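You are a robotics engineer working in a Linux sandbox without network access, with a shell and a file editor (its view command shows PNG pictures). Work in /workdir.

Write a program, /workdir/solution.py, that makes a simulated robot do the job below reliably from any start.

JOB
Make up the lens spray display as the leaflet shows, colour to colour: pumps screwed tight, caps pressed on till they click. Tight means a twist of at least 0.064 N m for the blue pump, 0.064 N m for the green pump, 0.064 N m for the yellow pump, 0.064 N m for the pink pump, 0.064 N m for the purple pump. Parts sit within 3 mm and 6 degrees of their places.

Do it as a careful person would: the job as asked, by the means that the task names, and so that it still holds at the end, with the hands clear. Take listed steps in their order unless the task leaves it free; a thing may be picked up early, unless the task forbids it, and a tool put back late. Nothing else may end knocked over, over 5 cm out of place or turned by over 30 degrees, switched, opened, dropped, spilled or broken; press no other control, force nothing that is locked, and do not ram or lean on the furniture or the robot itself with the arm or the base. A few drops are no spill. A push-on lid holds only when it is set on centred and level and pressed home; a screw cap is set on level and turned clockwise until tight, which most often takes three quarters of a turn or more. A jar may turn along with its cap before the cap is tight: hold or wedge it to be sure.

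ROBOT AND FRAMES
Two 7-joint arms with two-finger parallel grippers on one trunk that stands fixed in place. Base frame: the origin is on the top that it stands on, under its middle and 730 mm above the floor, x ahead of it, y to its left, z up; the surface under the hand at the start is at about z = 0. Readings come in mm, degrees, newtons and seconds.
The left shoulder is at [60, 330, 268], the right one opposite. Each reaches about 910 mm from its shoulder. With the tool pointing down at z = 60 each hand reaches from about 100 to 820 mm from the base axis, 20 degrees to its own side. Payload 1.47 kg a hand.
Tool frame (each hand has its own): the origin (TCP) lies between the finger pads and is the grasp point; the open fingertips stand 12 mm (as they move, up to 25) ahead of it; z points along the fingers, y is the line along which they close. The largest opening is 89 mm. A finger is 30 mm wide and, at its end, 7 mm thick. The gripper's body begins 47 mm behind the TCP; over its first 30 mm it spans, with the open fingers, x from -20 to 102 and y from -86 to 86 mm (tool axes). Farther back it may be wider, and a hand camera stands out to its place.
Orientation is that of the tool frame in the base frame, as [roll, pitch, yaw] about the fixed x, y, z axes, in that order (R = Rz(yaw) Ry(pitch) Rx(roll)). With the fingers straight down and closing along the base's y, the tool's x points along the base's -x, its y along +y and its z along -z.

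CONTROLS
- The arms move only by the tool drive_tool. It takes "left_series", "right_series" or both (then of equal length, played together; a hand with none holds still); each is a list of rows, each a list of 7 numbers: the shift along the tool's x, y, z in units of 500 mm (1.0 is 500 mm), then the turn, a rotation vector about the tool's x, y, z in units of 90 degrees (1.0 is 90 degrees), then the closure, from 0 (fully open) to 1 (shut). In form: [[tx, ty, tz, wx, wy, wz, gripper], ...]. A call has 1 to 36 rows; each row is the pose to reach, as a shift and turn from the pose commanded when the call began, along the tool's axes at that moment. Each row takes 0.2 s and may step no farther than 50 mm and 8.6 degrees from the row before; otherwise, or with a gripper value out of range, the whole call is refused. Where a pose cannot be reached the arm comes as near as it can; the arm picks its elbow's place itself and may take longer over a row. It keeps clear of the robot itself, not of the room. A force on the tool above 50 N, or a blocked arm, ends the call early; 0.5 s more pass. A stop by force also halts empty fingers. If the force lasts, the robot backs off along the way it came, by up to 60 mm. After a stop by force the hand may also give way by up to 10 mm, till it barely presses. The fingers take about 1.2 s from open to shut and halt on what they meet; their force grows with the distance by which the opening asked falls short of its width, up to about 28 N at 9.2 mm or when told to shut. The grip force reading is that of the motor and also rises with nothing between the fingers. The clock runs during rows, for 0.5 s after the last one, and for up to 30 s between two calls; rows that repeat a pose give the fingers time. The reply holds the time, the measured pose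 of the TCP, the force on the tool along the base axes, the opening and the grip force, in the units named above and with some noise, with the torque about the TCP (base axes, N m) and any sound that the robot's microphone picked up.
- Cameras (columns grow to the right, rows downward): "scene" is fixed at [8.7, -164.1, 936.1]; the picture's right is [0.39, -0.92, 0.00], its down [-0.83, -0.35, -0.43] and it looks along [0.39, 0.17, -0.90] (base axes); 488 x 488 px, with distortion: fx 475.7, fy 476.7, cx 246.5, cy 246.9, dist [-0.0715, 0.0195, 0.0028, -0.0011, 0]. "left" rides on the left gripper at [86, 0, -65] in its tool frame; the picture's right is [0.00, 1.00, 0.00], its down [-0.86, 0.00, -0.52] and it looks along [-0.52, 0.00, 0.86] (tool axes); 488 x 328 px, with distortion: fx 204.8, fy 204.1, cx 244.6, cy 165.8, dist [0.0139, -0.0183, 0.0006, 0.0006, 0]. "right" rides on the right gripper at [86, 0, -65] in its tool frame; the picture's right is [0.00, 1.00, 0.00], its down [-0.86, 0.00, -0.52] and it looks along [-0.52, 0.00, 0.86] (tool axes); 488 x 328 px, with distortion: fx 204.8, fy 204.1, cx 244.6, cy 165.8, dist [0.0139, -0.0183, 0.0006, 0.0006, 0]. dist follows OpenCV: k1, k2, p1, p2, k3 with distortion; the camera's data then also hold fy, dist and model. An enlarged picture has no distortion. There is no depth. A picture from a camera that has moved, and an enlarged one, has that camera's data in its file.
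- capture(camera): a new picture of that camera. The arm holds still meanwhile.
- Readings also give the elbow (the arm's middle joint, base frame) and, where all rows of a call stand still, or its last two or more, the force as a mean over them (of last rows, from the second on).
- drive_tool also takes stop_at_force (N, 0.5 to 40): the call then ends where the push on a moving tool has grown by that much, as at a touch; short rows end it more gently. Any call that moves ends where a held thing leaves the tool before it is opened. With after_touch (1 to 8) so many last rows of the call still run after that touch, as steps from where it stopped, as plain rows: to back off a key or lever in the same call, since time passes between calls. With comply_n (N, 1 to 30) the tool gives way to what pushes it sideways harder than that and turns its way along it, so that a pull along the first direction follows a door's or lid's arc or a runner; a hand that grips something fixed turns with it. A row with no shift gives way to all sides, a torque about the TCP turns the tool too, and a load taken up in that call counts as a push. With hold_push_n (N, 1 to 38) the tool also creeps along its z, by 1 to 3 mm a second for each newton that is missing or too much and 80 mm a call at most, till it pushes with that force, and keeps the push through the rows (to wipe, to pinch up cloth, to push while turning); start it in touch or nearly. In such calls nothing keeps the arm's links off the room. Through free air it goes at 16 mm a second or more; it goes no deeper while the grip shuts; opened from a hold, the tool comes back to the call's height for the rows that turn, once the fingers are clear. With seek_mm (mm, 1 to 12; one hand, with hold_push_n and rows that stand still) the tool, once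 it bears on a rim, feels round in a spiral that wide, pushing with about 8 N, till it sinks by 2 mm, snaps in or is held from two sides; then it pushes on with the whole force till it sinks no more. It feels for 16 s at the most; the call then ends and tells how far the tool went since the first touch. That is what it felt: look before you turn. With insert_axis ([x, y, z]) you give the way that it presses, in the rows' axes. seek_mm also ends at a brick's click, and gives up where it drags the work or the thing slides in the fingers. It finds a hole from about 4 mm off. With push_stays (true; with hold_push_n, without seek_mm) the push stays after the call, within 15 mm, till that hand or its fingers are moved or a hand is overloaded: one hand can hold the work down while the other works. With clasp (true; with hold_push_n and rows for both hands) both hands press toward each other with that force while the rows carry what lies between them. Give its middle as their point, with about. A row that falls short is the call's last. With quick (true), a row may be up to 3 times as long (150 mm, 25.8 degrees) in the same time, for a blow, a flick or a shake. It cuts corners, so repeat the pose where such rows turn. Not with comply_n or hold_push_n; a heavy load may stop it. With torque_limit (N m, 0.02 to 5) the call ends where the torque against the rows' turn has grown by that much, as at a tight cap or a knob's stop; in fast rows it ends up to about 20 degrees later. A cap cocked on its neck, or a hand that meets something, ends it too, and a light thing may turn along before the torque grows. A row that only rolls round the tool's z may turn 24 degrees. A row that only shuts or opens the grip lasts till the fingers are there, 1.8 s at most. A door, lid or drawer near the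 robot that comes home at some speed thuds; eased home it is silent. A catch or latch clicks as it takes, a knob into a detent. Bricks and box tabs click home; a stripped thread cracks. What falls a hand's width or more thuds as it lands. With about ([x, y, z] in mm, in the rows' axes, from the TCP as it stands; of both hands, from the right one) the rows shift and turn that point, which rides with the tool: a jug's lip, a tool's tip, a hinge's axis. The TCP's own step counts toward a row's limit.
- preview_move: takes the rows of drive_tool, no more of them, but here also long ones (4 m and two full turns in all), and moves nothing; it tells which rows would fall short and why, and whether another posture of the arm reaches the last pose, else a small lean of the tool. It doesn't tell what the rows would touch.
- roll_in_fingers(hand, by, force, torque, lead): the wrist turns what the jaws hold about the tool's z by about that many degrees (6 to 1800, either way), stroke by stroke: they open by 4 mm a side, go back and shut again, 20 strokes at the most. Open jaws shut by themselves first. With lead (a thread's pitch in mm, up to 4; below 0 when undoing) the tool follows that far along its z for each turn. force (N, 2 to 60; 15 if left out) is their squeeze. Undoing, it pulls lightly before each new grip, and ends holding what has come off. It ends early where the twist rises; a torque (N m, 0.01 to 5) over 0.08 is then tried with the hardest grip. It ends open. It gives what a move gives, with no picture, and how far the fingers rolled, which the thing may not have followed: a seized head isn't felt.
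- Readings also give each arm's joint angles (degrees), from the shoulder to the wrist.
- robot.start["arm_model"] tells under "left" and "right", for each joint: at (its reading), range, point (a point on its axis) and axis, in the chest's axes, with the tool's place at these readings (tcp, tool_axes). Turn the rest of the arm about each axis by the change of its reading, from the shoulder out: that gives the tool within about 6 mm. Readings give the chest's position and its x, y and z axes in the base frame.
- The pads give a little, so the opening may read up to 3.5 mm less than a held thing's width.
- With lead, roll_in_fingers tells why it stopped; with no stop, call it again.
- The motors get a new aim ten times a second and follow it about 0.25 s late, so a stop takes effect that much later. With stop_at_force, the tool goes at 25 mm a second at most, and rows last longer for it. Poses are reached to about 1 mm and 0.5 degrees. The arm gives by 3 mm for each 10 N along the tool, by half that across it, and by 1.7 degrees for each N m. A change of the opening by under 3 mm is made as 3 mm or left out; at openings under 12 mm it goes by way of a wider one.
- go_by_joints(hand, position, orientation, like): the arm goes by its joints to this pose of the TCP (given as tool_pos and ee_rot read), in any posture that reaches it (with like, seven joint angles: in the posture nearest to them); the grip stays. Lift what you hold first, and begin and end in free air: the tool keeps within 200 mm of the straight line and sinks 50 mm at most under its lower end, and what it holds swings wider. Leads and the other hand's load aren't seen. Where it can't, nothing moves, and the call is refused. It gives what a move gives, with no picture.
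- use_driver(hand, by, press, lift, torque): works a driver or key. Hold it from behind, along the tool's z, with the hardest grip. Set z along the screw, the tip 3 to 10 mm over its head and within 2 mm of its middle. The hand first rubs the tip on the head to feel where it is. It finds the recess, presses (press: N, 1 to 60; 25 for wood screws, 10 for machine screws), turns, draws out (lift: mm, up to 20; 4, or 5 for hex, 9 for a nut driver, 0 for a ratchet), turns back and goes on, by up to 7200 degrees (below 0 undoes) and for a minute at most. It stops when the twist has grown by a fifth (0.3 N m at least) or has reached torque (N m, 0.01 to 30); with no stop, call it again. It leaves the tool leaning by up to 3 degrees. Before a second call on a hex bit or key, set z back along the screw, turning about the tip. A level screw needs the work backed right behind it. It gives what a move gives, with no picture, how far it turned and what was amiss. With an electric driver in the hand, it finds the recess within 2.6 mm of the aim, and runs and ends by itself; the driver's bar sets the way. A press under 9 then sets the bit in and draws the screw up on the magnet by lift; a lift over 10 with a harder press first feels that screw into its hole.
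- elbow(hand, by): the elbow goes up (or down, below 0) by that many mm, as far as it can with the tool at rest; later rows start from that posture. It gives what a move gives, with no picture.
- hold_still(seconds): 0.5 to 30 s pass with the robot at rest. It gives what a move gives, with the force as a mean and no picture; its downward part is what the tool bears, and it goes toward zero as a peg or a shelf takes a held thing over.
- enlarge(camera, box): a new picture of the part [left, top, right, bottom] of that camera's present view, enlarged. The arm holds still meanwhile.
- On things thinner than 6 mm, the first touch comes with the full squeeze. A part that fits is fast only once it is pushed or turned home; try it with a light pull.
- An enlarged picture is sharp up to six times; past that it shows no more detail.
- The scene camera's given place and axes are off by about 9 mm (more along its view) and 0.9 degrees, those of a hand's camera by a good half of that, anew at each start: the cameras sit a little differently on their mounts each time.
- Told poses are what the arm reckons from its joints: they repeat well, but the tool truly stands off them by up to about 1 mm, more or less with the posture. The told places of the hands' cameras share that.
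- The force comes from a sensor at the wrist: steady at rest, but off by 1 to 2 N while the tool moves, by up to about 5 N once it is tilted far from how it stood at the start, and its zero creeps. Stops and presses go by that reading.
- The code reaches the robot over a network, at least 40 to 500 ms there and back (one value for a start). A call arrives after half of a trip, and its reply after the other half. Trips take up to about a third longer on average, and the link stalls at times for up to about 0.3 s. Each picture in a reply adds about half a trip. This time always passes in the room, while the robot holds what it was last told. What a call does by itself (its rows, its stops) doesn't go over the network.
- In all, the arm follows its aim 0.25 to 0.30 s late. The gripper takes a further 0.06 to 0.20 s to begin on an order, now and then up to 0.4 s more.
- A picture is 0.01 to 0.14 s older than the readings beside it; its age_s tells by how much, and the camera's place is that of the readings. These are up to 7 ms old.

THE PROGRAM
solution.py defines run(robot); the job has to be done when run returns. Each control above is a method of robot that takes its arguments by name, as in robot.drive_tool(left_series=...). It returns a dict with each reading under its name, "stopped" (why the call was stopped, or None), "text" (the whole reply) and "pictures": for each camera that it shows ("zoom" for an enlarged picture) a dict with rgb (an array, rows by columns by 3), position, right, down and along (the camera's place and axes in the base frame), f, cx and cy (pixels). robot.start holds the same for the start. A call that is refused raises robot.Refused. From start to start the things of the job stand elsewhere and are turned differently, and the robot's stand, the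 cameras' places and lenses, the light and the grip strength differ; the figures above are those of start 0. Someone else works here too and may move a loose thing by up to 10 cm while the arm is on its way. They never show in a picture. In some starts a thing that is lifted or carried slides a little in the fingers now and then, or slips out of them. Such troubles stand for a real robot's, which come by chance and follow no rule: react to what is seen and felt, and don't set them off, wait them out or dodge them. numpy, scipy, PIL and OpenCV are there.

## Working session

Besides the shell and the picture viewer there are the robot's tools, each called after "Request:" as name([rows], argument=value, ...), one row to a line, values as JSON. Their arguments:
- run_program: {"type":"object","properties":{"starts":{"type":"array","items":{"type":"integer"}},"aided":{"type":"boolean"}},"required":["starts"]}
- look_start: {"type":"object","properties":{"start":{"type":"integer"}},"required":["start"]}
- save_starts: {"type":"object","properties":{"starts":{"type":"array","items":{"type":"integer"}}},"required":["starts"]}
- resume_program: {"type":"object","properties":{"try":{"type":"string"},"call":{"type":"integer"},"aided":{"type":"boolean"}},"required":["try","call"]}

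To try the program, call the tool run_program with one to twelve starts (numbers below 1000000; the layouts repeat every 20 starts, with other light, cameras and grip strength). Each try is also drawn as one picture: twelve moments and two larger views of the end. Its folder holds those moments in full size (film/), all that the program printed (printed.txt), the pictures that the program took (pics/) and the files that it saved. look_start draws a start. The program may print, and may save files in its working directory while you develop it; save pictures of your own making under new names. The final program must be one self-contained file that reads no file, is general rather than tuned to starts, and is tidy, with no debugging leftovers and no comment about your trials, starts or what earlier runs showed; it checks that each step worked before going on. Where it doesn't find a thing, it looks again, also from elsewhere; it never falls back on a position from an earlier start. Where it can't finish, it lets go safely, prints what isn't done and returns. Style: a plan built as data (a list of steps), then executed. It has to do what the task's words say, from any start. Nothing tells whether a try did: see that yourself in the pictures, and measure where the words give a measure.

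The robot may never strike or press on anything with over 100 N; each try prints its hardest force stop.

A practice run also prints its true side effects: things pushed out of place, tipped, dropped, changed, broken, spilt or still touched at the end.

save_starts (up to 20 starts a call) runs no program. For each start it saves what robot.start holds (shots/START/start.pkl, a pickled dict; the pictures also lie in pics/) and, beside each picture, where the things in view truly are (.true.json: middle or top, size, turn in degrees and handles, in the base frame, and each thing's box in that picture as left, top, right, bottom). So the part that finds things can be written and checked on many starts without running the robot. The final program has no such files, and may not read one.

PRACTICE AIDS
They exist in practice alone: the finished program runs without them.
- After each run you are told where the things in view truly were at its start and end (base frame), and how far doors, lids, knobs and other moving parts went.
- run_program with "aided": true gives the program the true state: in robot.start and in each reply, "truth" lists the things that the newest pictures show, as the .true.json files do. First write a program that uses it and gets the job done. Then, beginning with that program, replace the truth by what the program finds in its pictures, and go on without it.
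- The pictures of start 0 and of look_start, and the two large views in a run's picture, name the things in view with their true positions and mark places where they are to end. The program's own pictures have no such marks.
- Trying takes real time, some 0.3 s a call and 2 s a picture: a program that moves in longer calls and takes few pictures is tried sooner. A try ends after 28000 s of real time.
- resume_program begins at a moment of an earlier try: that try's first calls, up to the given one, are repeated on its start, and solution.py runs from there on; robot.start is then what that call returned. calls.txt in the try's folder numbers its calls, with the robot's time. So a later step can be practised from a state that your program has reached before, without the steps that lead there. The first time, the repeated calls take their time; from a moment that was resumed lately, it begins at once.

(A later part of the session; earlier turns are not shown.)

```bash
cd /workdir; ls; wc -l src/*.py; cat src/a_geometry.py src/b_motion.py
```

```text
dev
last.sh
mont.py
pics
runs
shots
solution.py
src
start0
truth.py
  200 src/a_geometry.py
  299 src/b_motion.py
  296 src/c_vision.py
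  128 src/d_models.py
  202 src/e_finding.py
  203 src/f_bench.py
  194 src/g_grasps.py
  277 src/h_handling.py
  177 src/i_steps.py
   79 src/j_plan.py
 2055 total
"""Makes up the lens spray display: bottles, pumps, caps and header card.

Lengths are in mm, angles in degrees, forces in N. A pose is a 4 x 4 matrix in the base frame.
"""
from collections import Counter
from dataclasses import dataclass, field
from functools import lru_cache
from itertools import islice, product

import cv2
import numpy as np
from scipy.ndimage import gaussian_filter1d, map_coordinates
from scipy.optimize import least_squares, linear_sum_assignment
from scipy.spatial.transform import Rotation

HANDS = ("left", "right")
COLOURS = ("blue", "green", "yellow", "pink", "purple")


class Trouble(Exception):
    """A step did not go as planned; it may be tried again."""


# ---------------------------------------------------------------- poses

def shift(x=0.0, y=0.0, z=0.0):
    pose = np.eye(4)
    pose[:3, 3] = x, y, z
    return pose


def turn(x=0.0, y=0.0, z=0.0):
    """The turn by a rotation vector."""
    pose = np.eye(4)
    pose[:3, :3] = Rotation.from_rotvec([x, y, z], degrees=True).as_matrix()
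    return pose


def inverse(pose):
    return np.linalg.inv(pose)


def apply(pose, points):
    return np.asarray(points, float) @ pose[:3, :3].T + pose[:3, 3]


def apply_all(poses, points):
    return points @ poses[:, :3, :3].transpose(0, 2, 1) + poses[:, None, :3, 3]


def rotvec(pose):
    return Rotation.from_matrix(pose[..., :3, :3]).as_rotvec(degrees=True)


def norm(v):
    return np.linalg.norm(v, axis=-1)


def heading(v):
    return float(np.degrees(np.arctan2(v[1], v[0])))


def lean(pose):
    """How far the pose's z is from upright."""
    return float(np.degrees(np.arccos(np.clip(pose[2, 2], -1, 1))))


def roll_pitch_yaw(pose):
    yaw, pitch = heading(pose[:, 0]), heading((norm(pose[:2, 0]), -pose[2, 0]))
    return [heading((turn(y=-pitch) @ turn(z=-yaw) @ pose)[1:3, 1]), pitch, yaw]


def wrap(angle, period=360.0):
    return (angle + period / 2) % period - period / 2


def flat(x, y, yaw=0.0, z=0.0):
    return shift(x, y, z) @ turn(z=yaw)


def between(a, b, part):
    """The pose that lies a part of the way from a to b."""
    step = inverse(a) @ b
    return a @ shift(*step[:3, 3] * part) @ turn(*rotvec(step) * part)


def aim(yaw=0.0, tilt=0.0):
    """Fingers down, camera looking toward yaw; tilt swings the fingers toward the camera's side."""
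    return turn(z=yaw) @ turn(y=180 + tilt)


# ---------------------------------------------------------------- the arms

FULL_OPENING = 89.0
CAMERA_PLACE = np.array([86.0, 0, -65])

# Spheres round the links of the outstretched arm: link, x, y, z from the shoulder, radius.
LINK_SPHERES = np.array(
    [(0, 0, 0, z, 50) for z in (-235, -195, -155, -115)]
    + [(1, 0, 0, z, 50) for z in (-75, -35, 0)]
    + [(2, 0, y, z, 48) for y, z in ((45, 0), (85, 0), (85, 55), (80, 110), (40, 110), (0, 110), (0, 155))]
    + [(3, x, 0, z, 48) for x, z in ((0, 200), (25, 245), (52, 293))]
    + [(4, x, y, z, 45) for x, y, z in ((52, -45, 293), (52, -85, 293), (15, -85, 335), (-25, -80, 380),
                                       (-25, -40, 380), (-25, 0, 380), (-25, 0, 425))]
    + [(5, -25, y, z, r) for y, z, r in ((0, 470, 42), (-25, 515, 38), (-60, 550, 34), (-70, 590, 34), (-60, 635, 42))]
    + [(6, x, 0, z, 43) for x, z in ((-25, 635), (-65, 635), (-101, 610), (-101, 650), (-101, 690))]
    + [(7, -101, 0, 730, 42)], float)


def fingertip(width):
    """How far the fingertips stand ahead of the TCP at this opening."""
    return float(np.sqrt(55.0 ** 2 - (width / 2 - 8.9) ** 2) - 30.0)


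@lru_cache(maxsize=None)
def hand_spheres(width):
    """Spheres that fill the gripper at this opening: x, y, z in the tool frame, radius."""
    tip, pad = fingertip(width), width / 2
    knuckle = np.array([pad + 11, tip - 46])
    elbow = np.array([np.interp(width, (0, 40, 89), (40, 61, 78)), np.interp(width, (0, 40, 89), (-46, -48, -65))])
    half = [(x, pad + 3.5, tip - z, 3.5) for x in np.linspace(-12.5, 12.5, 5) for z in (3.5, 9, 16, 24, 32, 39)]
    half += [(x, pad + y, tip - 0.5, 0.5) for x in (-14.5, 14.5) for y in (0.5, 6.5)]
    half += [(x, pad + 9, tip - z, 4.5) for x in (-4, 4) for z in (13, 21, 29, 37)]
    half += [(x, *knuckle, 8) for x in (-8, 8)]
    half += [(0, *(knuckle + (elbow - knuckle) * k), 9) for k in (0.33, 0.66, 1.0)]
    half += [(0, (elbow[0] + 50) / 2, elbow[1] - 14, 10), (0, 33, -66, 23), (0, 28, -95, 29), (0, 15, -125, 36)]
    half += [(-45, 7, z, 17) for z in (-88, -108)]
    middle = [(0, 0, -66, 23), (0, 0, -95, 29), (91, 0, -79, 24), (50, 0, -110, 9), (66, 0, -100, 9)]
    return np.array(half + [(x, -y, z, r) for x, y, z, r in half] + middle, float)


class Arm:
    """Forward and inverse kinematics of one arm, for many postures at once."""

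    def __init__(self, model, chest):
        axes = np.array(model["axis"]) @ chest[:3, :3].T
        axes /= norm(axes)[:, None]
        points = apply(chest, model["point"])
        self.set_joints(axes, points)
        upright = self.links(-np.array([model["at"]]))[0]
        tool = chest @ shift(*model["tcp"])
        tool[:3, :3] = Rotation.from_matrix(chest[:3, :3] @ np.transpose(model["tool_axes"])).as_matrix()
        self.tool_upright = upright[7] @ tool
        self.set_joints(np.einsum("jab,jb->ja", upright[:7, :3, :3], axes),
                        np.array([apply(link, point) for link, point in zip(upright, points)]))
        self.low, self.high = np.transpose(model["range"])
        self.shoulder = self.points[0]
        self.side = np.sign(self.shoulder[1] - chest[1, 3])
        self.sphere_link = LINK_SPHERES[:, 0].astype(int)
        self.sphere_centres = self.shoulder + LINK_SPHERES[:, 1:4] * (1, -self.side, 1) @ chest[:3, :3].T

    def set_joints(self, axes, points):
        self.axes, self.points = axes, points
        self.twists = np.zeros((7, 4, 4))
        self.twists[:, :3, :3] = np.cross(np.eye(3), axes[:, None])
        self.twists[:, :3, 3] = np.cross(points, axes)

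    def links(self, joints):
        """For each posture, how the base and the seven links have moved from the outstretched arm."""
        angles = np.radians(joints)[..., None, None]
        steps = np.eye(4) + np.sin(angles) * self.twists + (1 - np.cos(angles)) * (self.twists @ self.twists)
        chain = [np.broadcast_to(np.eye(4), (len(joints), 4, 4))]
        for j in range(7):
            chain.append(chain[-1] @ steps[:, j])
        return np.stack(chain, 1)

    def tool(self, joints):
        return self.links(joints)[:, 7] @ self.tool_upright

    def spheres(self, joints):
        """The centres of the link spheres, and the tool's pose, for each posture."""
        links = self.links(joints)
        moved = links[:, self.sphere_link]
        centres = np.einsum("nsab,sb->nsa", moved[..., :3, :3], self.sphere_centres) + moved[..., :3, 3]
        return centres, links[:, 7] @ self.tool_upright

    def slack(self, joints):
        """How far each posture is from the nearest end of a joint's range."""
        return np.minimum(joints - self.low, self.high - joints).min(-1)

    def solve(self, poses, seeds, rounds=40, ease=0.0):
        """Postures near the seeds that reach the poses, and which of them do. Ease leads off the joints' ends."""
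        joints = np.array(seeds, float)
        middle, span = (self.low + self.high) / 2, (self.high - self.low) / 2
        for k in range(rounds + 1):
            links = self.links(joints)
            tool = links[:, 7] @ self.tool_upright
            error = np.c_[(poses[..., :3, 3] - tool[:, :3, 3]) / 300,
                          np.radians(rotvec(poses[..., :3, :3] @ tool[:, :3, :3].transpose(0, 2, 1)))]
            if k == rounds:
                return joints, norm(error) < 2e-3
            axes = np.einsum("njab,jb->nja", links[:, :7, :3, :3], self.axes)
            points = np.einsum("njab,jb->nja", links[:, :7, :3, :3], self.points) + links[:, :7, :3, 3]
            jacobian = np.concatenate([np.cross(axes, tool[:, None, :3, 3] - points) / 300, axes], 2)
            pull = -ease * ((joints - middle) / span) ** 5 * (k < rounds - 6)
            error -= np.einsum("nja,nj->na", jacobian, pull)
            gram = jacobian.transpose(0, 2, 1) @ jacobian + 1e-3 * np.eye(6)
            step = np.degrees((jacobian @ np.linalg.solve(gram, error[..., None]))[..., 0] + pull)
            step /= np.maximum(1, abs(step).max(1) / 25)[:, None]
            joints = np.clip(joints + step, self.low + 2, self.high - 2)


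# ---------------------------------------------------------------- keeping clear

LINK_MARGIN = 8.0
TRAVEL_MARGIN = 14.0
JOINT_SLACK = 8.0
LEAST_WRIST_BEND = 15.0
MOST_LEAN_OF_BOTTLE = 25.0


def box(pose, low, high, is_round=False):
    """A solid: the frame of its middle, its half sizes, and whether it is round about its z."""
    low, high = np.array(low, float), np.array(high, float)
    return pose @ shift(*(low + high) / 2), (high - low) / 2, is_round


# The camera mast on the trunk.
MAST = [box(shift(), (-45, -45, 0), (45, 45, 90)), box(shift(), (-135, -27, 70), (78, 27, 118)),
        box(shift(-25, 0, 110) @ turn(y=-14), (-32, -18, 0), (32, 18, 900))]
WRIST = np.array([[0, 0, -150, 54.0]])
NO_ARM = np.array([[0, 0, 5000, 1.0]])


class Space:
    """The room as one arm meets it, with a given opening and load."""

    def __init__(self, arm, solids, other_arm, width, load=None):
        self.arm, self.other_arm = arm, other_arm
        poses, self.halves, self.is_round = map(np.array, zip(*solids))
        self.frames = inverse(poses)
        reach = np.einsum("nab,nb->na", abs(poses[:, :3, :3]), self.halves)
        self.lows, self.highs = poses[:, :3, 3] - reach, poses[:, :3, 3] + reach
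        self.hand = hand_spheres(round(width))
        if load is not None:
            self.hand = np.vstack([self.hand, load])
        self.bulky = (self.hand[:, 3] > 8) | (np.arange(len(self.hand)) % 7 == 0)

    def room_gap(self, centres, radii):
        """For each set of spheres, the least gap to the table and the solids; 40 stands for ample."""
        points, radii = centres.reshape(-1, 3), np.tile(radii, len(centres))
        gaps = np.minimum((points[:, 2] - radii) * np.where(radii < 5, 4, 1), 40.0)
        low, high = points - radii[:, None] - 40, points + radii[:, None] + 40
        for k in np.flatnonzero(((self.lows < high.max(0)) & (self.highs > low.min(0))).all(1)):
            near = np.flatnonzero((low[:, 2] < self.highs[k, 2]) & (high[:, 1] > self.lows[k, 1])
                                  & (low[:, 1] < self.highs[k, 1]) & (high[:, 0] > self.lows[k, 0])
                                  & (low[:, 0] < self.highs[k, 0]))
            local = abs(apply(self.frames[k], points[near]))
            if self.is_round[k]:
                local[:, 0], local[:, 1] = norm(local[:, :2]), 0
            out = local - self.halves[k]
            distance = norm(np.maximum(out, 0)) + np.minimum(out.max(1), 0)
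            gaps[near] = np.minimum(gaps[near], distance - radii[near])
        return gaps.reshape(len(centres), -1).min(1)

    @staticmethod
    def sphere_gap(a, a_radii, b, b_radii):
        square = (a * a).sum(-1)[..., None] + (b * b).sum(-1)[..., None, :] - 2 * a @ np.swapaxes(b, -1, -2)
        return (np.sqrt(np.maximum(square, 0)) - a_radii[:, None] - b_radii).min((-1, -2))

    def hand_centres(self, poses):
        return apply_all(poses, self.hand[:, :3])

    def hand_gap(self, poses):
        centres = self.hand_centres(np.asarray(poses))
        to_other = self.sphere_gap(centres[:, self.bulky], self.hand[self.bulky, 3],
                                   self.other_arm[:, :3], self.other_arm[:, 3])
        return np.minimum(self.room_gap(centres, self.hand[:, 3]), to_other - LINK_MARGIN)

    def link_gap(self, joints):
        """The least gap of the links to the room, to the other arm and to their own arm, less a margin."""
        centres, tool = self.arm.spheres(joints)
        link, radii = self.arm.sphere_link, LINK_SPHERES[:, 4]
        moving, outer, inner = link >= 2, link >= 6, link <= 3
        hand, hand_radii = self.hand_centres(tool)[:, self.bulky], self.hand[self.bulky, 3]
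        forearm = (link == 4) | (link == 5)
        return np.min([
            self.room_gap(centres[:, moving], radii[moving]) - LINK_MARGIN,
            self.sphere_gap(centres[:, moving], radii[moving], self.other_arm[:, :3], self.other_arm[:, 3]) - 20,
            self.sphere_gap(centres[:, outer], radii[outer], centres[:, inner], radii[inner]),
            self.sphere_gap(centres[:, forearm], radii[forearm], centres[:, link <= 1], radii[link <= 1]),
            self.sphere_gap(centres[:, link == 5], radii[link == 5], centres[:, link == 2], radii[link == 2]) + 10,
            self.sphere_gap(hand, hand_radii, centres[:, link <= 5], radii[link <= 5]) - LINK_MARGIN], 0)

    def follow(self, joints, poses):
        """Leads postures along straight moves through the poses: where they end, and their least slack."""
        slack = self.arm.slack(joints)
        for a, b in zip(poses, poses[1:]):
            step = inverse(a) @ b
            parts = int(max(norm(step[:3, 3]) / 35, norm(rotvec(step)) / 20)) + 1
            for k in range(1, parts + 1):
                if not (slack > 0).any():
                    return joints, slack
                before = joints
                joints, reached = self.arm.solve(between(a, b, k / parts), joints, rounds=4)
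                smooth = abs(joints - before).max(1) < 32
                slack = np.where(reached & smooth & (self.link_gap(joints) > 0),
                                 np.minimum(slack, self.arm.slack(joints)), -1)
        return joints, slack

    def postures(self, poses, near):
        """Postures at the first pose from which the arm can go straight through the others, best first."""
        natural = np.array([[50, -20, -20, 120, -10, 75, 0], [75, -35, -50, 125, -25, 85, 0],
                            [10, -20, 25, 125, 10, 75, 0], [40, 20, 0, 90, 0, 70, 0],
                            [100, -50, -75, 130, -50, 90, 0], [-20, -55, 65, 135, 45, 90, 0],
                            [50, -10, -20, 130, -70, 50, 0], [50, -10, 0, 130, 70, 50, 0],
                            [0, -60, 0, 150, 0, 100, 0], [95, 20, -10, 100, 0, 70, 0]], float)
        seeds = np.vstack([near, near] + [natural + (0, 0, 0, 0, 0, 0, roll) for roll in (-120, 0, 120)])
        seeds[1, 6] *= -1
        joints, reached = self.arm.solve(poses[0], seeds, rounds=28, ease=0.12)
        joints = joints[reached & (joints[:, 5] > LEAST_WRIST_BEND)]
        if len(joints):
            joints = joints[self.link_gap(joints) > 4]
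        if not len(joints):
            return joints
        _, slack = self.follow(joints, poses)
        odd = (abs(joints - natural[0]) * (0.5, 0.6, 0.6, 0.3, 0.6, 0.3, 0.1)).sum(1)
        cost = odd + 0.25 * abs(joints - near).max(1) + 4 * np.maximum(0, 30 - slack)
        cost += 4 * np.maximum(0, 30 - abs(joints[:, 5]))
        good = slack > JOINT_SLACK
        return joints[good][np.argsort(cost[good])]

    def route(self, start, goal, rng, upright=None):
        """Postures between which the joints can go straight from start to goal, or None.

        Upright is a direction in the tool frame that has to keep pointing up."""
        arm = self.arm
        ends = np.array([start, goal])
        margin = min(TRAVEL_MARGIN, 0.7 * self.hand_gap(arm.tool(ends)).min() - 0.5)
        link_margin = min(0.0, self.link_gap(ends).min() - 2)

        def clear(joints):
            tool = arm.tool(joints)
            far = np.minimum(*(norm(tool[:, :3, 3] - end[:3, 3]) for end in arm.tool(ends)))
            good = self.hand_gap(tool) > np.minimum(TRAVEL_MARGIN, margin + 0.15 * far)
            if upright is not None:
                good &= tool[:, 2, :3] @ upright > np.cos(np.radians(MOST_LEAN_OF_BOTTLE))
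            return good & (self.link_gap(joints) > link_margin)

        def free(a, b):
            line = np.linspace(a, b, int(abs(b - a).max() / 1.5) + 3)[1:-1]
            return all(clear(line[k::4]).all() for k in (2, 0, 1, 3) if len(line[k::4]))

        nodes, known = ends, {}
        for spread in (None, 0, 15, 35, 60):
            if spread is not None:
                parts = np.r_[0, 0, 0, 1, 1, 1, rng.random(24)][:, None]
                seeds = start + (goal - start) * parts + rng.normal(0, 1, (30, 7)) * spread
                poses = arm.tool(seeds)
                poses[:, 2, 3] = np.maximum(poses[:, 2, 3], ends_height := arm.tool(ends)[:, 2, 3].min())
                poses[:, 2, 3] += np.tile([40, 100, 190], 10) * (poses[:, 2, 3] < ends_height + 250)
                if upright is not None:
                    for pose in poses:
                        right = Rotation.align_vectors([0, 0, 1], pose[:3, :3] @ upright)[0]
                        pose[:3, :3] = right.as_matrix() @ pose[:3, :3]
                more, reached = arm.solve(poses, seeds, rounds=12)
                nodes = np.vstack([nodes, more[reached & clear(more)]])
            for _ in range(40):
                path = self.shortest(nodes, known)
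                if path is None:
                    break
                for i, j in zip(path, path[1:]):
                    if (i, j) not in known:
                        known[i, j] = known[j, i] = free(nodes[i], nodes[j])
                if all(known[edge] for edge in zip(path, path[1:])):
                    return nodes[path]
        return None

    @staticmethod
    def shortest(nodes, known):
        """The shortest way from node 0 to node 1 over edges not known to be blocked."""
        cost = norm((nodes[:, None] - nodes) * (1, 1, 1, 1, 0.7, 0.7, 0.4)) + 25
        for edge, is_free in known.items():
            cost[edge] = cost[edge] * 0.8 if is_free else np.inf
        total = np.r_[0, np.full(len(nodes) - 1, np.inf)]
        came = np.zeros(len(nodes), int)
        for _ in range(5):
            offer = total[:, None] + cost
            came = np.where(offer.min(0) < total, offer.argmin(0), came)
            total = np.minimum(total, offer.min(0))
        if not np.isfinite(total[1]):
            return None
        path = [1]
        while path[0]:
            path.insert(0, came[path[0]])
        return path


# ---------------------------------------------------------------- moving

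class Link:
    """The line to the robot; it keeps the newest readings."""

    def __init__(self, robot):
        self.robot, self.reading = robot, robot.start

    def call(self, control, **arguments):
        try:
            reply = getattr(self.robot, control)(**arguments)
        except self.robot.Refused as why:
            raise Trouble(f"{control} was refused: {why}") from None
        if "left_tool_pos" in reply:
            self.reading = reply
        return reply


class Hand:
    """One arm with its gripper and camera: readings and plain moves."""

    def __init__(self, link, name):
        start = link.robot.start
        chest = shift(*start["chest position"])
        chest[:3, :3] = np.transpose(start["chest axes"])
        self.link, self.name = link, name
        self.arm = Arm(start["arm_model"][name], chest)
        self.closure = float(np.clip(1 - self.width / FULL_OPENING, 0, 1))
        self.mount = None       # the camera's pose in the tool frame
        self.cast = None        # the camera's colour cast
        self.parking = None     # the posture in which the arm is out of the way
        self.load = None        # the thing in the fingers
        self.grasp = None       # the tool's pose in that thing's frame

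    def read(self, what):
        return np.array(self.link.reading[f"{self.name}_{what}"], float)

    @property
    def pose(self):
        pose = shift(*self.read("tool_pos"))
        pose[:3, :3] = Rotation.from_euler("xyz", self.read("ee_rot"), degrees=True).as_matrix()
        return pose

    @property
    def load_pose(self):
        return self.pose @ inverse(self.grasp)

    @property
    def joints(self):
        return self.read("joint angles")

    @property
    def width(self):
        return float(self.read("gripper_width"))

    @property
    def push(self):
        """How hard the tool presses downward."""
        return float(self.read("contact_force")[2])

    def spheres(self, joints):
        centres, tool = self.arm.spheres(joints[None])
        hand = hand_spheres(round(self.width))
        hand = hand[(hand[:, 3] > 8) | (np.arange(len(hand)) % 5 == 0)]
        return np.r_[np.c_[centres[0], LINK_SPHERES[:, 4]], np.c_[apply(tool[0], hand[:, :3]), hand[:, 3] + 4]]

    def play(self, shifts, turns, **options):
        rows = np.c_[np.divide(shifts, 500), np.divide(turns, 90), np.full(len(shifts), self.closure)]
        return self.link.call("drive_tool", **{f"{self.name}_series": rows.round(6).tolist()}, **options)

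    def drive(self, poses, **options):
        """Plays any number of poses as rows, till one is stopped."""
        for first in range(0, len(poses), 36):
            steps = inverse(self.pose) @ np.array(poses[first:first + 36])
            reply = self.play(steps[:, :3, 3], rotvec(steps), **options)
            if reply["stopped"]:
                break
        return reply

    def roll(self, angle, pace, **options):
        """Turns about the tool's z, at most pace degrees a row."""
        turns = np.linspace((0, 0, 0), (0, 0, angle), int(np.ceil(abs(angle) / pace)) + 1)[1:]
        return self.play(np.zeros_like(turns), turns, **options)

    def line(self, *goals, pace=30.0, turn_pace=7.0, **options):
        """Goes straight through the goals, at most pace mm and turn_pace degrees a row."""
        poses = []
        for a, b in zip((self.pose, *goals), goals):
            step = inverse(a) @ b
            count = int(max(norm(step[:3, 3]) / pace, norm(rotvec(step)) / turn_pace)) + 1
            poses += [between(a, b, k / count) for k in range(1, count + 1)]
        return self.drive(poses, **options)

    def rise(self, height, **options):
        return self.line(shift(z=height) @ self.pose, **options)

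    def grip(self, width):
        self.closure = float(np.clip(1 - width / FULL_OPENING, 0, 1))
        return self.drive([self.pose])

    def swing(self, joints):
        """Goes to a posture by the joints; where that is refused, by rows along the same way."""
        pose = self.arm.tool(joints[None])[0]
        try:
            return self.link.call("go_by_joints", hand=self.name, position=pose[:3, 3].tolist(),
                                  orientation=roll_pitch_yaw(pose), like=joints.tolist())
        except Trouble:
            way = self.arm.tool(np.linspace(self.joints, joints, 200))
            steps = inverse(way[:-1]) @ way[1:]
            rows = np.cumsum(np.maximum(norm(steps[:, :3, 3]) / 30, norm(rotvec(steps)) / 6))
            return self.drive([*way[1:][np.diff(rows.astype(int), prepend=0) > 0], pose])
```

```bash
cd /workdir; cat src/c_vision.py src/d_models.py
```

```text
# ---------------------------------------------------------------- pictures

# Hue, the difference in hue at which a tint has faded out, and the saturation at which it is full.
TINTS = {"blue": (215, 26, 0.55), "green": (131, 45, 0.42), "yellow": (49, 14, 0.62), "pink": (334, 30, 0.38),
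         "purple": (265, 32, 0.42), "wood": (28, 14, 0.35), "navy": (213, 26, 0.42)}
LAYERS = (*TINTS, "white", "dark", "any")


def twist(six):
    """A small move: three shifts and three turns."""
    return shift(*six[:3]) @ turn(*six[3:])


class View:
    """A picture from a hand's camera, split into layers that tell how well each pixel fits a tint."""

    def __init__(self, picture, hand, other_arm):
        self.hand, self.tool, self.width, self.other_arm = hand, hand.pose, hand.width, other_arm
        self.wide = "dist" in picture
        if hand.mount is None:
            told = shift(*picture["position"])
            told[:3, :3] = Rotation.from_matrix(
                np.transpose([picture[axis] for axis in ("right", "down", "along")])).as_matrix()
            hand.mount = inverse(self.tool) @ told
        self.focal, self.centre = picture["f"], np.array([picture["cx"], picture["cy"]])
        rgb = np.asarray(picture["rgb"], np.float32)
        if self.wide:
            lens = np.array([[self.focal, 0, picture["cx"]], [0, picture["fy"], picture["cy"]], [0, 0, 1]])
            plain = np.array([[self.focal, 0, picture["cx"]], [0, self.focal, picture["cy"]], [0, 0, 1]])
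            maps = cv2.initUndistortRectifyMap(lens, np.array(picture["dist"], float), None, plain,
                                               rgb.shape[1::-1], cv2.CV_32FC1)
            rgb = cv2.remap(rgb, *maps, cv2.INTER_CUBIC, borderMode=cv2.BORDER_REPLICATE).clip(0)
        rgb = cv2.GaussianBlur(rgb, (0, 0), 0.7) + 1
        if hand.cast is None:
            ratios = (rgb / rgb[..., 1:2])[rgb[..., 1] > 50]
            hand.cast = np.median(ratios[abs(ratios - 1).max(1) < 0.2], 0)
        self.rgb = rgb / hand.cast
        hue, saturation, value = cv2.split(cv2.cvtColor(self.rgb, cv2.COLOR_RGB2HSV))
        saturation *= value / (value + 3)
        layers = [np.clip(2 - 2 * abs(wrap(hue - middle)) / spread, 0, 1)
                  * np.clip((saturation / full - 0.35) / 0.65, 0, 1) for middle, spread, full in TINTS.values()]
        layers += [2.5 * np.log(self.rgb.min(2) + 8), -1.5 * np.log(value + 8), 4 * np.log(self.rgb.min(2) + 8)]
        self.layers = np.array(layers, np.float16)
        self.mask()

    @property
    def pose(self):
        return self.tool @ self.hand.mount

    def pixels(self, local):
        """Where points in the camera's frame appear."""
        return self.centre + self.focal * local[..., :2] / np.maximum(local[..., 2:], 1)

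    def mask(self, fingers=True):
        """Marks as blind the picture's rim, and what the other arm and the hand's own fingers hide."""
        blind = np.ones(self.rgb.shape[:2], np.uint8)
        blind[2:-2, 2:-2] = 0
        own = hand_spheres(round(self.width))
        own = own[(own[:, 3] < 11) & (abs(own[:, 0]) < 20) & fingers]
        local = apply(inverse(self.pose), np.vstack([apply(self.tool, own[:, :3]), self.other_arm[:, :3]]))
        for pixel, depth, radius in zip(self.pixels(local), local[:, 2], np.r_[own[:, 3], self.other_arm[:, 3]]):
            if depth > max(25, 2 * radius):
                cv2.circle(blind, pixel.round().astype(int).tolist(), int((radius + 1.5) * self.focal / depth), 1, -1)
        self.blind = blind.astype(bool)

    def cells(self, pixels):
        """The rows and columns nearest to the pixels."""
        height, width = self.blind.shape
        return (np.clip(pixels[..., 1] + 0.5, 0, height - 1).astype(int),
                np.clip(pixels[..., 0] + 0.5, 0, width - 1).astype(int))

    def sees(self, points, solids=()):
        """Which points lie in the picture with nothing in front of them."""
        seen = ~self.blind[self.cells(self.pixels(apply(inverse(self.pose), points)))]
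        seen[seen] = unhidden(self.pose[:3, 3], points[seen], solids)
        return seen

    def box_round(self, points):
        """The part of the picture, of its own shape, that holds the points."""
        pixels, size = self.pixels(apply(inverse(self.pose), points)), np.array(self.blind.shape[::-1])
        half = size / 2 * np.clip(((np.ptp(pixels, axis=0) + 16) / size).max(), 1 / 6, 1)
        middle = np.clip((pixels.min(0) + pixels.max(0)) / 2, half, size - half)
        return np.r_[middle - half, middle + half].round().astype(int).tolist()


def unhidden(eyes, points, solids):
    """Which lines of sight from the eyes to the points pass all the solids."""
    eyes, points = np.broadcast_arrays(eyes, points)
    seen = np.ones(len(points), bool)
    for pose, half, is_round in solids:
        if seen.any():
            to_solid, half = inverse(pose), half - 1
            eye = apply(to_solid, eyes[seen])
            rays = apply(to_solid, points[seen]) - eye + 1e-9
            faces = (np.array([[-half], [half]]) - eye) / rays
            enter, leave = np.maximum(faces.min(0).max(1), 0), np.minimum(faces.max(0).min(1), 1 - 2 / norm(rays))
            passes = enter > leave
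            if is_round:
                nearest = np.clip(-(eye * rays)[:, :2].sum(1) / norm(rays[:, :2]) ** 2, enter, leave)
                passes |= norm((eye + nearest[:, None] * rays)[:, :2]) > half[0]
            seen[seen] = passes
    return seen


# ---------------------------------------------------------------- outlines

@dataclass
class Edges:
    """Points on the edges of a shape. An edge shows where its own face is seen and the face beyond it is not."""
    point: np.ndarray
    along: np.ndarray
    face: np.ndarray
    beyond: np.ndarray
    layer: np.ndarray

    def __add__(self, other):
        return Edges(*(np.concatenate(pair) for pair in zip(vars(self).values(), vars(other).values())))

    def above(self, z):
        return Edges(*(values[self.point[:, 2] > z] for values in vars(self).values()))

    def moved(self, pose):
        turned = (v @ pose[:3, :3].T for v in (self.along, self.face, self.beyond))
        return Edges(apply(pose, self.point), *turned, self.layer)

    def shown(self, view, poses, solids=()):
        """The edge points that show at each of the poses: which pose, which point, its place in the camera's
        frame and the way out of its face in the picture."""
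        to_camera = inverse(view.pose) @ poses
        eyes = inverse(to_camera)[:, :3, 3]
        own = eyes @ self.face.T > (self.point * self.face).sum(1)
        which, index = np.nonzero(own & (eyes @ self.beyond.T < (self.point * self.beyond).sum(1)))
        local = np.einsum("nab,nb->na", to_camera[which, :3, :3], self.point[index]) + to_camera[which, :3, 3]
        seen = view.sees(apply(view.pose, local), solids)
        which, index, local = which[seen], index[seen], local[seen]
        out = np.cross(local, np.einsum("nab,nb->na", to_camera[which, :3, :3], self.along[index]))[:, :2]
        return which, index, local, out / (norm(out)[:, None] + 1e-9)


def edge(a, b, face, beyond, tint, spacing):
    """The edge from a to b, which runs anticlockwise round its face."""
    count = max(1, round(norm(b - a) / spacing))
    points = a + (np.arange(count)[:, None] + 0.5) / count * (b - a)
    return Edges(points, *(np.tile(v, (count, 1)) for v in ((b - a) / norm(b - a), face, beyond)),
                 np.full(count, LAYERS.index(tint)))


def joined(parts):
    return sum(parts[1:], parts[0])


def mark(corners, z, tint, spacing=5):
    """A patch of a tint that faces up."""
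    up, ring = np.array([0, 0, 1.0]), np.c_[corners, np.full(len(corners), z)]
    return joined([edge(a, b, up, -up, tint, spacing) for a, b in zip(ring, np.roll(ring, -1, 0))])


def prism(corners, low, high, tint, spacing=4, ends="both"):
    """An upright prism; ends tells which of its rims are free: "low", "high", "both" or "none"."""
    up = np.array([0, 0, 1.0])
    foot, top = (np.c_[corners, np.full(len(corners), z)] for z in (low, high))
    sides = np.cross(foot - np.roll(foot, 1, 0), up)
    sides /= norm(sides)[:, None]
    lines = [(foot[k - 1], top[k - 1], sides[k - 1], sides[k]) for k in range(len(foot))]
    lines += [(top[k - 1], top[k], up, sides[k]) for k in range(len(foot)) if ends in ("high", "both")]
    lines += [(foot[k], foot[k - 1], -up, sides[k]) for k in range(len(foot)) if ends in ("low", "both")]
    return joined([edge(a, b, one, two, tint, spacing) + edge(b, a, two, one, tint, spacing)
                   for a, b, one, two in lines])


def circle(radius, x=0.0, y=0.0, count=16):
    angles = np.arange(count) * 2 * np.pi / count
    return np.c_[np.cos(angles), np.sin(angles)] * radius * (1 + 3.3 / count ** 2) + (x, y)


def oblong(length, width, x=0.0, y=0.0):
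    return np.array([(1, -1), (1, 1), (-1, 1), (-1, -1)]) * (length / 2, width / 2) + (x, y)


# ---------------------------------------------------------------- matching outlines to pictures

def drop(inner, outer, layer):
    """How much a layer falls across an edge; a face of any tint may as well be the darker side."""
    return np.clip(np.where(layer == LAYERS.index("any"), abs(inner - outer), inner - outer), -1, 1)


def likeness(views, edges, poses, solids=(), give=1.5):
    """For each pose, how well the outline fits the pictures, from 0 to 1. It may be off by give mm."""
    total, weight = np.zeros(len(poses)), np.zeros(len(poses))
    for view in views:
        which, index, local, out = edges.shown(view, poses, solids)
        scale = view.focal / norm(local)
        pixels, step = view.pixels(local), out * np.maximum(1.2, give * scale)[:, None]
        inner, outer = view.cells(pixels - step), view.cells(pixels + 1.5 * step)
        layer = edges.layer[index]
        contrast = drop(view.layers[(layer, *inner)], view.layers[(layer, *outer)], layer)
        worth = np.minimum(scale, 2) ** 2 * ~view.blind[outer]
        total += np.bincount(which, contrast * worth, len(poses))
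        weight += np.bincount(which, worth, len(poses))
    return total / (weight + 8)


def sightings(view, edges, pose, reach, solids=()):
    """Looks for each edge within reach mm of where it should be. For those that are found: the model's point,
    the normal of the plane of sight on which it lies, in the camera's frame, and how sure that is in mm."""
    _, index, local, out = edges.shown(view, pose[None], solids)
    scale = view.focal / norm(local)
    step = np.maximum(0.4, reach * scale / 10)
    pixels = view.pixels(local)[:, None] + out[:, None] * (step[:, None] * np.arange(-15, 16))[..., None]
    if not len(index):
        return np.zeros((0, 3)), np.zeros((0, 3)), np.zeros(0)
    colours = cv2.remap(view.rgb, pixels.astype(np.float32), None, cv2.INTER_LINEAR, borderMode=cv2.BORDER_REPLICATE)
    slope = norm(gaussian_filter1d(colours, 1.0, axis=1, order=1))[:, 4:-4]
    cells = view.cells(pixels)
    layer = edges.layer[index][:, None]
    tint, blind = view.layers[(layer, *cells)].astype(float), view.blind[cells]
    fall = drop(tint[:, :-8], tint[:, 8:], layer).clip(0) * ~(blind[:, :-8] | blind[:, 8:])
    peak = (slope[:, 1:-1] >= slope[:, :-2]) & (slope[:, 1:-1] > slope[:, 2:])
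    merit = peak * (fall * np.sqrt(slope))[:, 1:-1] * (1 - 0.005 * np.arange(-10, 11) ** 2)
    rows, best = np.arange(len(index)), merit.argmax(1) + 1
    before, here, after = (slope[rows, best + k] for k in (-1, 0, 1))
    offset = best - 11 + 0.5 * (before - after) / np.minimum(before - 2 * here + after, -1e-9)
    found = (merit.max(1) > 0) & (fall[rows, best] > 0.15)
    place = (pixels[:, 15] + out * (step * offset)[:, None] - view.centre)[found] / view.focal
    planes = np.c_[out[found], -(out[found] * place).sum(1)]
    return edges.point[index[found]], planes / norm(planes)[:, None], np.hypot(0.35 / scale[found], 0.12)


def misfit(view, pose, points, planes):
    """How far the points are off their planes of sight, and how that changes with a twist of the thing
    and with a twist of the camera."""
    to_camera = inverse(view.pose) @ pose
    local, normals = apply(to_camera, points), planes @ to_camera[:3, :3]
    return ((local * planes).sum(1), np.c_[normals, np.radians(np.cross(points, normals))],
            -np.c_[planes, np.radians(np.cross(local, planes))])


def settle(gaps, slopes, spread, play, done):
    """The change that best closes the gaps, outliers aside. Play tells how far each unknown may lie from
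    its first guess, and done how far it has gone already."""
    play, change = np.maximum(play, 1e-4), np.zeros(len(play))
    for _ in range(6):
        weights = 1 / (spread ** 2 + (gaps + slopes @ change) ** 2)
        change = np.linalg.solve((slopes.T * weights) @ slopes + np.diag(play ** -2),
                                 -(slopes.T * weights) @ gaps - done / play ** 2)
    return change


def fit(views, edges, pose, play, reaches=(6, 4, 2.5, 1.5), solids=()):
    """Moves the pose till the outline lies on the edges in the pictures."""
    done = np.zeros(6)
    for reach in reaches:
        rows = []
        for view in views:
            points, planes, spread = sightings(view, edges, pose, reach, solids)
            rows.append((*misfit(view, pose, points, planes)[:2], np.hypot(spread, reach / 8)))
        change = settle(*map(np.concatenate, zip(*rows)), np.array(play, float), done)
        pose, done = pose @ twist(change), done + change
    return pose


GRID = 4.0
TABLE_X, TABLE_Y = np.arange(-40, 760, GRID), np.arange(-560, 560, GRID)


def plan_view(views, tint, z, solids=()):
    """How much the views agree that there is a tint at this height, over the whole table."""
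    points = np.stack(np.meshgrid(TABLE_X, TABLE_Y, [z]), -1).reshape(-1, 3)
    total, weight = np.zeros(len(points)), np.zeros(len(points))
    for view in views:
        seen = view.sees(points, solids)
        local = apply(inverse(view.pose), points[seen])
        worth = (view.focal / norm(local)) ** 2 * ((view.pose[2, 3] - z) / norm(local)) ** 2
        total[seen] += worth * view.layers[(LAYERS.index(tint), *view.cells(view.pixels(local)))]
        weight[seen] += worth
    return (total / (weight + 0.02)).reshape(len(TABLE_Y), -1).astype(np.float32)


def spots(plan, length, width, count, rim=10):
    """The level poses at which an oblong of this size stands out most in a plan view."""
    span = np.arange(-(n := int((length / 2 + width / 2 + rim) / GRID)), n + 1) * GRID
    x, y = np.meshgrid(span, span)
    yaws = np.arange(0, 180, 180 if length == width else 4)
    scores = []
    for angle in np.radians(yaws):
        out = np.maximum(abs(x * np.cos(angle) + y * np.sin(angle)) - length / 2,
                         abs(y * np.cos(angle) - x * np.sin(angle)) - width / 2)
        inner, outer = out <= 0, (out > 0) & (out <= rim)
        scores.append(cv2.filter2D(plan, -1, inner / inner.sum() - 0.6 * outer / outer.sum()))
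    best = np.max(scores, 0)
    rows, columns = np.nonzero((best == cv2.dilate(best, np.ones((7, 7)))) & (best > 0.05))
    order = np.argsort(-best[rows, columns])[:count]
    yaw = yaws[np.argmax(scores, 0)]
    return [flat(TABLE_X[c], TABLE_Y[r], yaw[r, c]) for r, c in zip(rows[order], columns[order])]


# ---------------------------------------------------------------- the things

# A part's z is its axis. Its origin is the middle of its foot; for a pump, of its collar's foot.
BOTTLE_HEIGHT = 77.0
SHOULDER = 66.0
COLLAR_HEIGHT = 16.0
COLLAR_RADIUS = 11.4
PUMP_HEIGHT = 34.0
TUBE_LENGTH = 48.5
BLOCK_HEIGHT = 28.0
HOLDER_HEIGHT = 56.0
CARD_HEIGHT = 160.0

# Places in the block's frame.
POCKETS = {colour: shift(50.0 * (k - 2), -12, 8) for k, colour in enumerate(COLOURS)}
SLOT = shift(0, 27, 8)

LEAFLET_SHEET = shift(z=5.5) @ turn(x=60)


def post(radius, low, high):
    return shift(), (-radius, -radius, low), (radius, radius, high), True


# What each kind of thing fills: the frame of each piece, and its low and high corners.
BULK = {
    "block": [(shift(), (-130, -40, 0), (130, 40, BLOCK_HEIGHT))],
    "holder": [(shift(), (-135, -22, 0), (135, 22, HOLDER_HEIGHT))],
    "stand": [(shift(), (-110, -20, 0), (110, 20, 20))],
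    "card": [(shift(), (-100, -1.5, 0), (100, 1.5, CARD_HEIGHT))],
    "leaflet": [(LEAFLET_SHEET, (-210, 0, -8), (210, 297, 0)), (shift(), (-210, 30, 0), (210, 193, 40)),
                (shift(), (-210, 90, 0), (210, 193, 150))],
    "bottle": [(shift(), (-14, -14, 0), (14, 14, SHOULDER)), post(7.8, SHOULDER, BOTTLE_HEIGHT)],
    "pump": [post(COLLAR_RADIUS, 0, COLLAR_HEIGHT), post(7.5, 0, PUMP_HEIGHT), post(1.5, -TUBE_LENGTH, 0)],
    "cap": [post(10, 0, 24)],
}


def rod(radius, low, high, tint, ends="both", spacing=4):
    return prism(circle(radius, count=28 if radius > 9 else 16 if radius > 3 else 8), low, high, tint, spacing, ends)


@lru_cache(maxsize=None)
def outline(kind, colour=None, filled=(), pale="white"):
    """The edges by which a thing is known in pictures. Filled names the pockets that hold their bottles;
    pale is the tint in which a pump's white parts show."""
    if kind == "block":
        parts = [prism(oblong(260, 80), 0, BLOCK_HEIGHT, "wood", 16),
                 mark(oblong(203, 4.4, *SLOT[:2, 3]), BLOCK_HEIGHT, "dark", 8)]
        for tint, pocket in POCKETS.items():
            parts += [outline("bottle", tint).moved(pocket).above(BLOCK_HEIGHT + 2) if tint in filled
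                      else mark(oblong(29, 29, *pocket[:2, 3]), BLOCK_HEIGHT, "dark", 4),
                      mark(oblong(29, 9, pocket[0, 3], -33.5), BLOCK_HEIGHT, tint, 6)]
    elif kind == "holder":
        parts = [mark(circle(3, 55 * k, count=8), HOLDER_HEIGHT, "dark") for k in range(-2, 3)]
        parts.append(prism(oblong(270, 44), 0, HOLDER_HEIGHT, "wood", 12))
    elif kind == "stand":
        parts = [prism(oblong(220, 40), 0, 20, "wood", 10)]
    elif kind == "card":
        face = joined([mark(oblong(200, 48, 0, 136), 1.5, "navy", 6), mark(oblong(200, 92, 0, 66), 1.5, "white", 12),
                       mark(circle(18, -21, 80), 1.5, "dark"), mark(circle(18, 21, 80), 1.5, "dark")]).moved(turn(x=90))
        parts = [face, face.moved(turn(z=180)), mark(oblong(200, 3), CARD_HEIGHT, "white", 8)]
    elif kind == "leaflet":
        parts = [mark(oblong(420, 297, 0, 148.5), 0, "white", 12).moved(LEAFLET_SHEET)]
    elif kind == "bottle":
        corners = np.vstack([apply(turn(z=90 * k), [(13.8, 12.2, 0), (12.2, 13.8, 0)])[:, :2] for k in range(4)])
        label = mark(oblong(19.6, 32.4), 14.05, "white", 4).moved(shift(z=41.8) @ turn(x=90))
        parts = [prism(corners, 0.8, 64.5, colour, 5), rod(7.8, 70, BOTTLE_HEIGHT, colour, "high"),
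                 mark(circle(5.3), BOTTLE_HEIGHT, "dark")] + [label.moved(turn(z=90 * k)) for k in range(4)]
    elif kind == "pump":
        parts = [rod(COLLAR_RADIUS, 0, COLLAR_HEIGHT, colour), rod(7.2, 16.5, 21, pale, "high"),
                 rod(6.6, 24, PUMP_HEIGHT - 0.3, pale), rod(1.5, -TUBE_LENGTH, -5, pale, "low", 8)]
    else:
        parts = [rod(10, 0, 24, colour)]
    return joined(parts)


CAP_MOUTH = mark(circle(8.3), 0, "dark").moved(turn(x=180))
CAP_FLIPPED = shift(z=24) @ turn(x=180)


def finger_edges(width):
    """Those edges of the two open fingers that stand out against the background."""
    tip, pad, (x, y, _) = fingertip(width), width / 2, np.eye(3)
    lines = [((15, pad + 6.3, tip - 1.4), (15, pad + 2.7, tip - 1.4), x, 0.5),
             ((15, pad + 7, tip - 11), (15, pad + 7, tip - 3), x, 1.5),
             ((10, pad, tip - 2), (-10, pad, tip - 2), -y, 3), ((-15, pad, tip - 6), (-15, pad, tip - 26), -y, 3)]
    mirror = np.array([1, -1, 1])
    lines += [(b * mirror, a * mirror, face * mirror, spacing) for a, b, face, spacing in lines]
    return joined([edge(np.array(a), np.array(b), face, -face, "dark", spacing) for a, b, face, spacing in lines])


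@dataclass(eq=False)
class Thing:
    kind: str
    colour: str = None
    pose: np.ndarray = None
    base: object = None         # what it is fixed to, and so moves with
    lost: bool = True           # whether it has to be looked for
    failed: tuple = ()          # the tool's poses at which taking it went wrong
    filled: tuple = ()          # of the block: the pockets that hold their bottles

    def __str__(self):
        return f"{self.colour or ''} {self.kind}".strip()

    @property
    def edges(self):
        return outline(self.kind, self.colour, self.filled)

    @property
    def corners(self):
        """The corners of its bulk, in its own frame."""
        return np.vstack([apply(frame, list(product(*zip(low, high)))) for frame, low, high, *_ in BULK[self.kind]])

    def solids(self, pose=None):
        pose = self.pose if pose is None else pose
        return [] if pose is None else [box(pose @ frame, *shape) for frame, *shape in BULK[self.kind]]

    def spheres(self):
        """Small spheres along the edges of its bulk, in its own frame."""
        points = []
        for corners in self.corners.reshape(-1, 8, 3):
            for a, b in ((a, a + step) for a in range(8) for step in (1, 2, 4) if not a & step):
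                points += list(np.linspace(corners[a], corners[b], int(norm(corners[a] - corners[b]) / 14) + 2))
        points = np.unique(np.round(points, 1), axis=0)
        return np.c_[points, np.zeros(len(points))]
```

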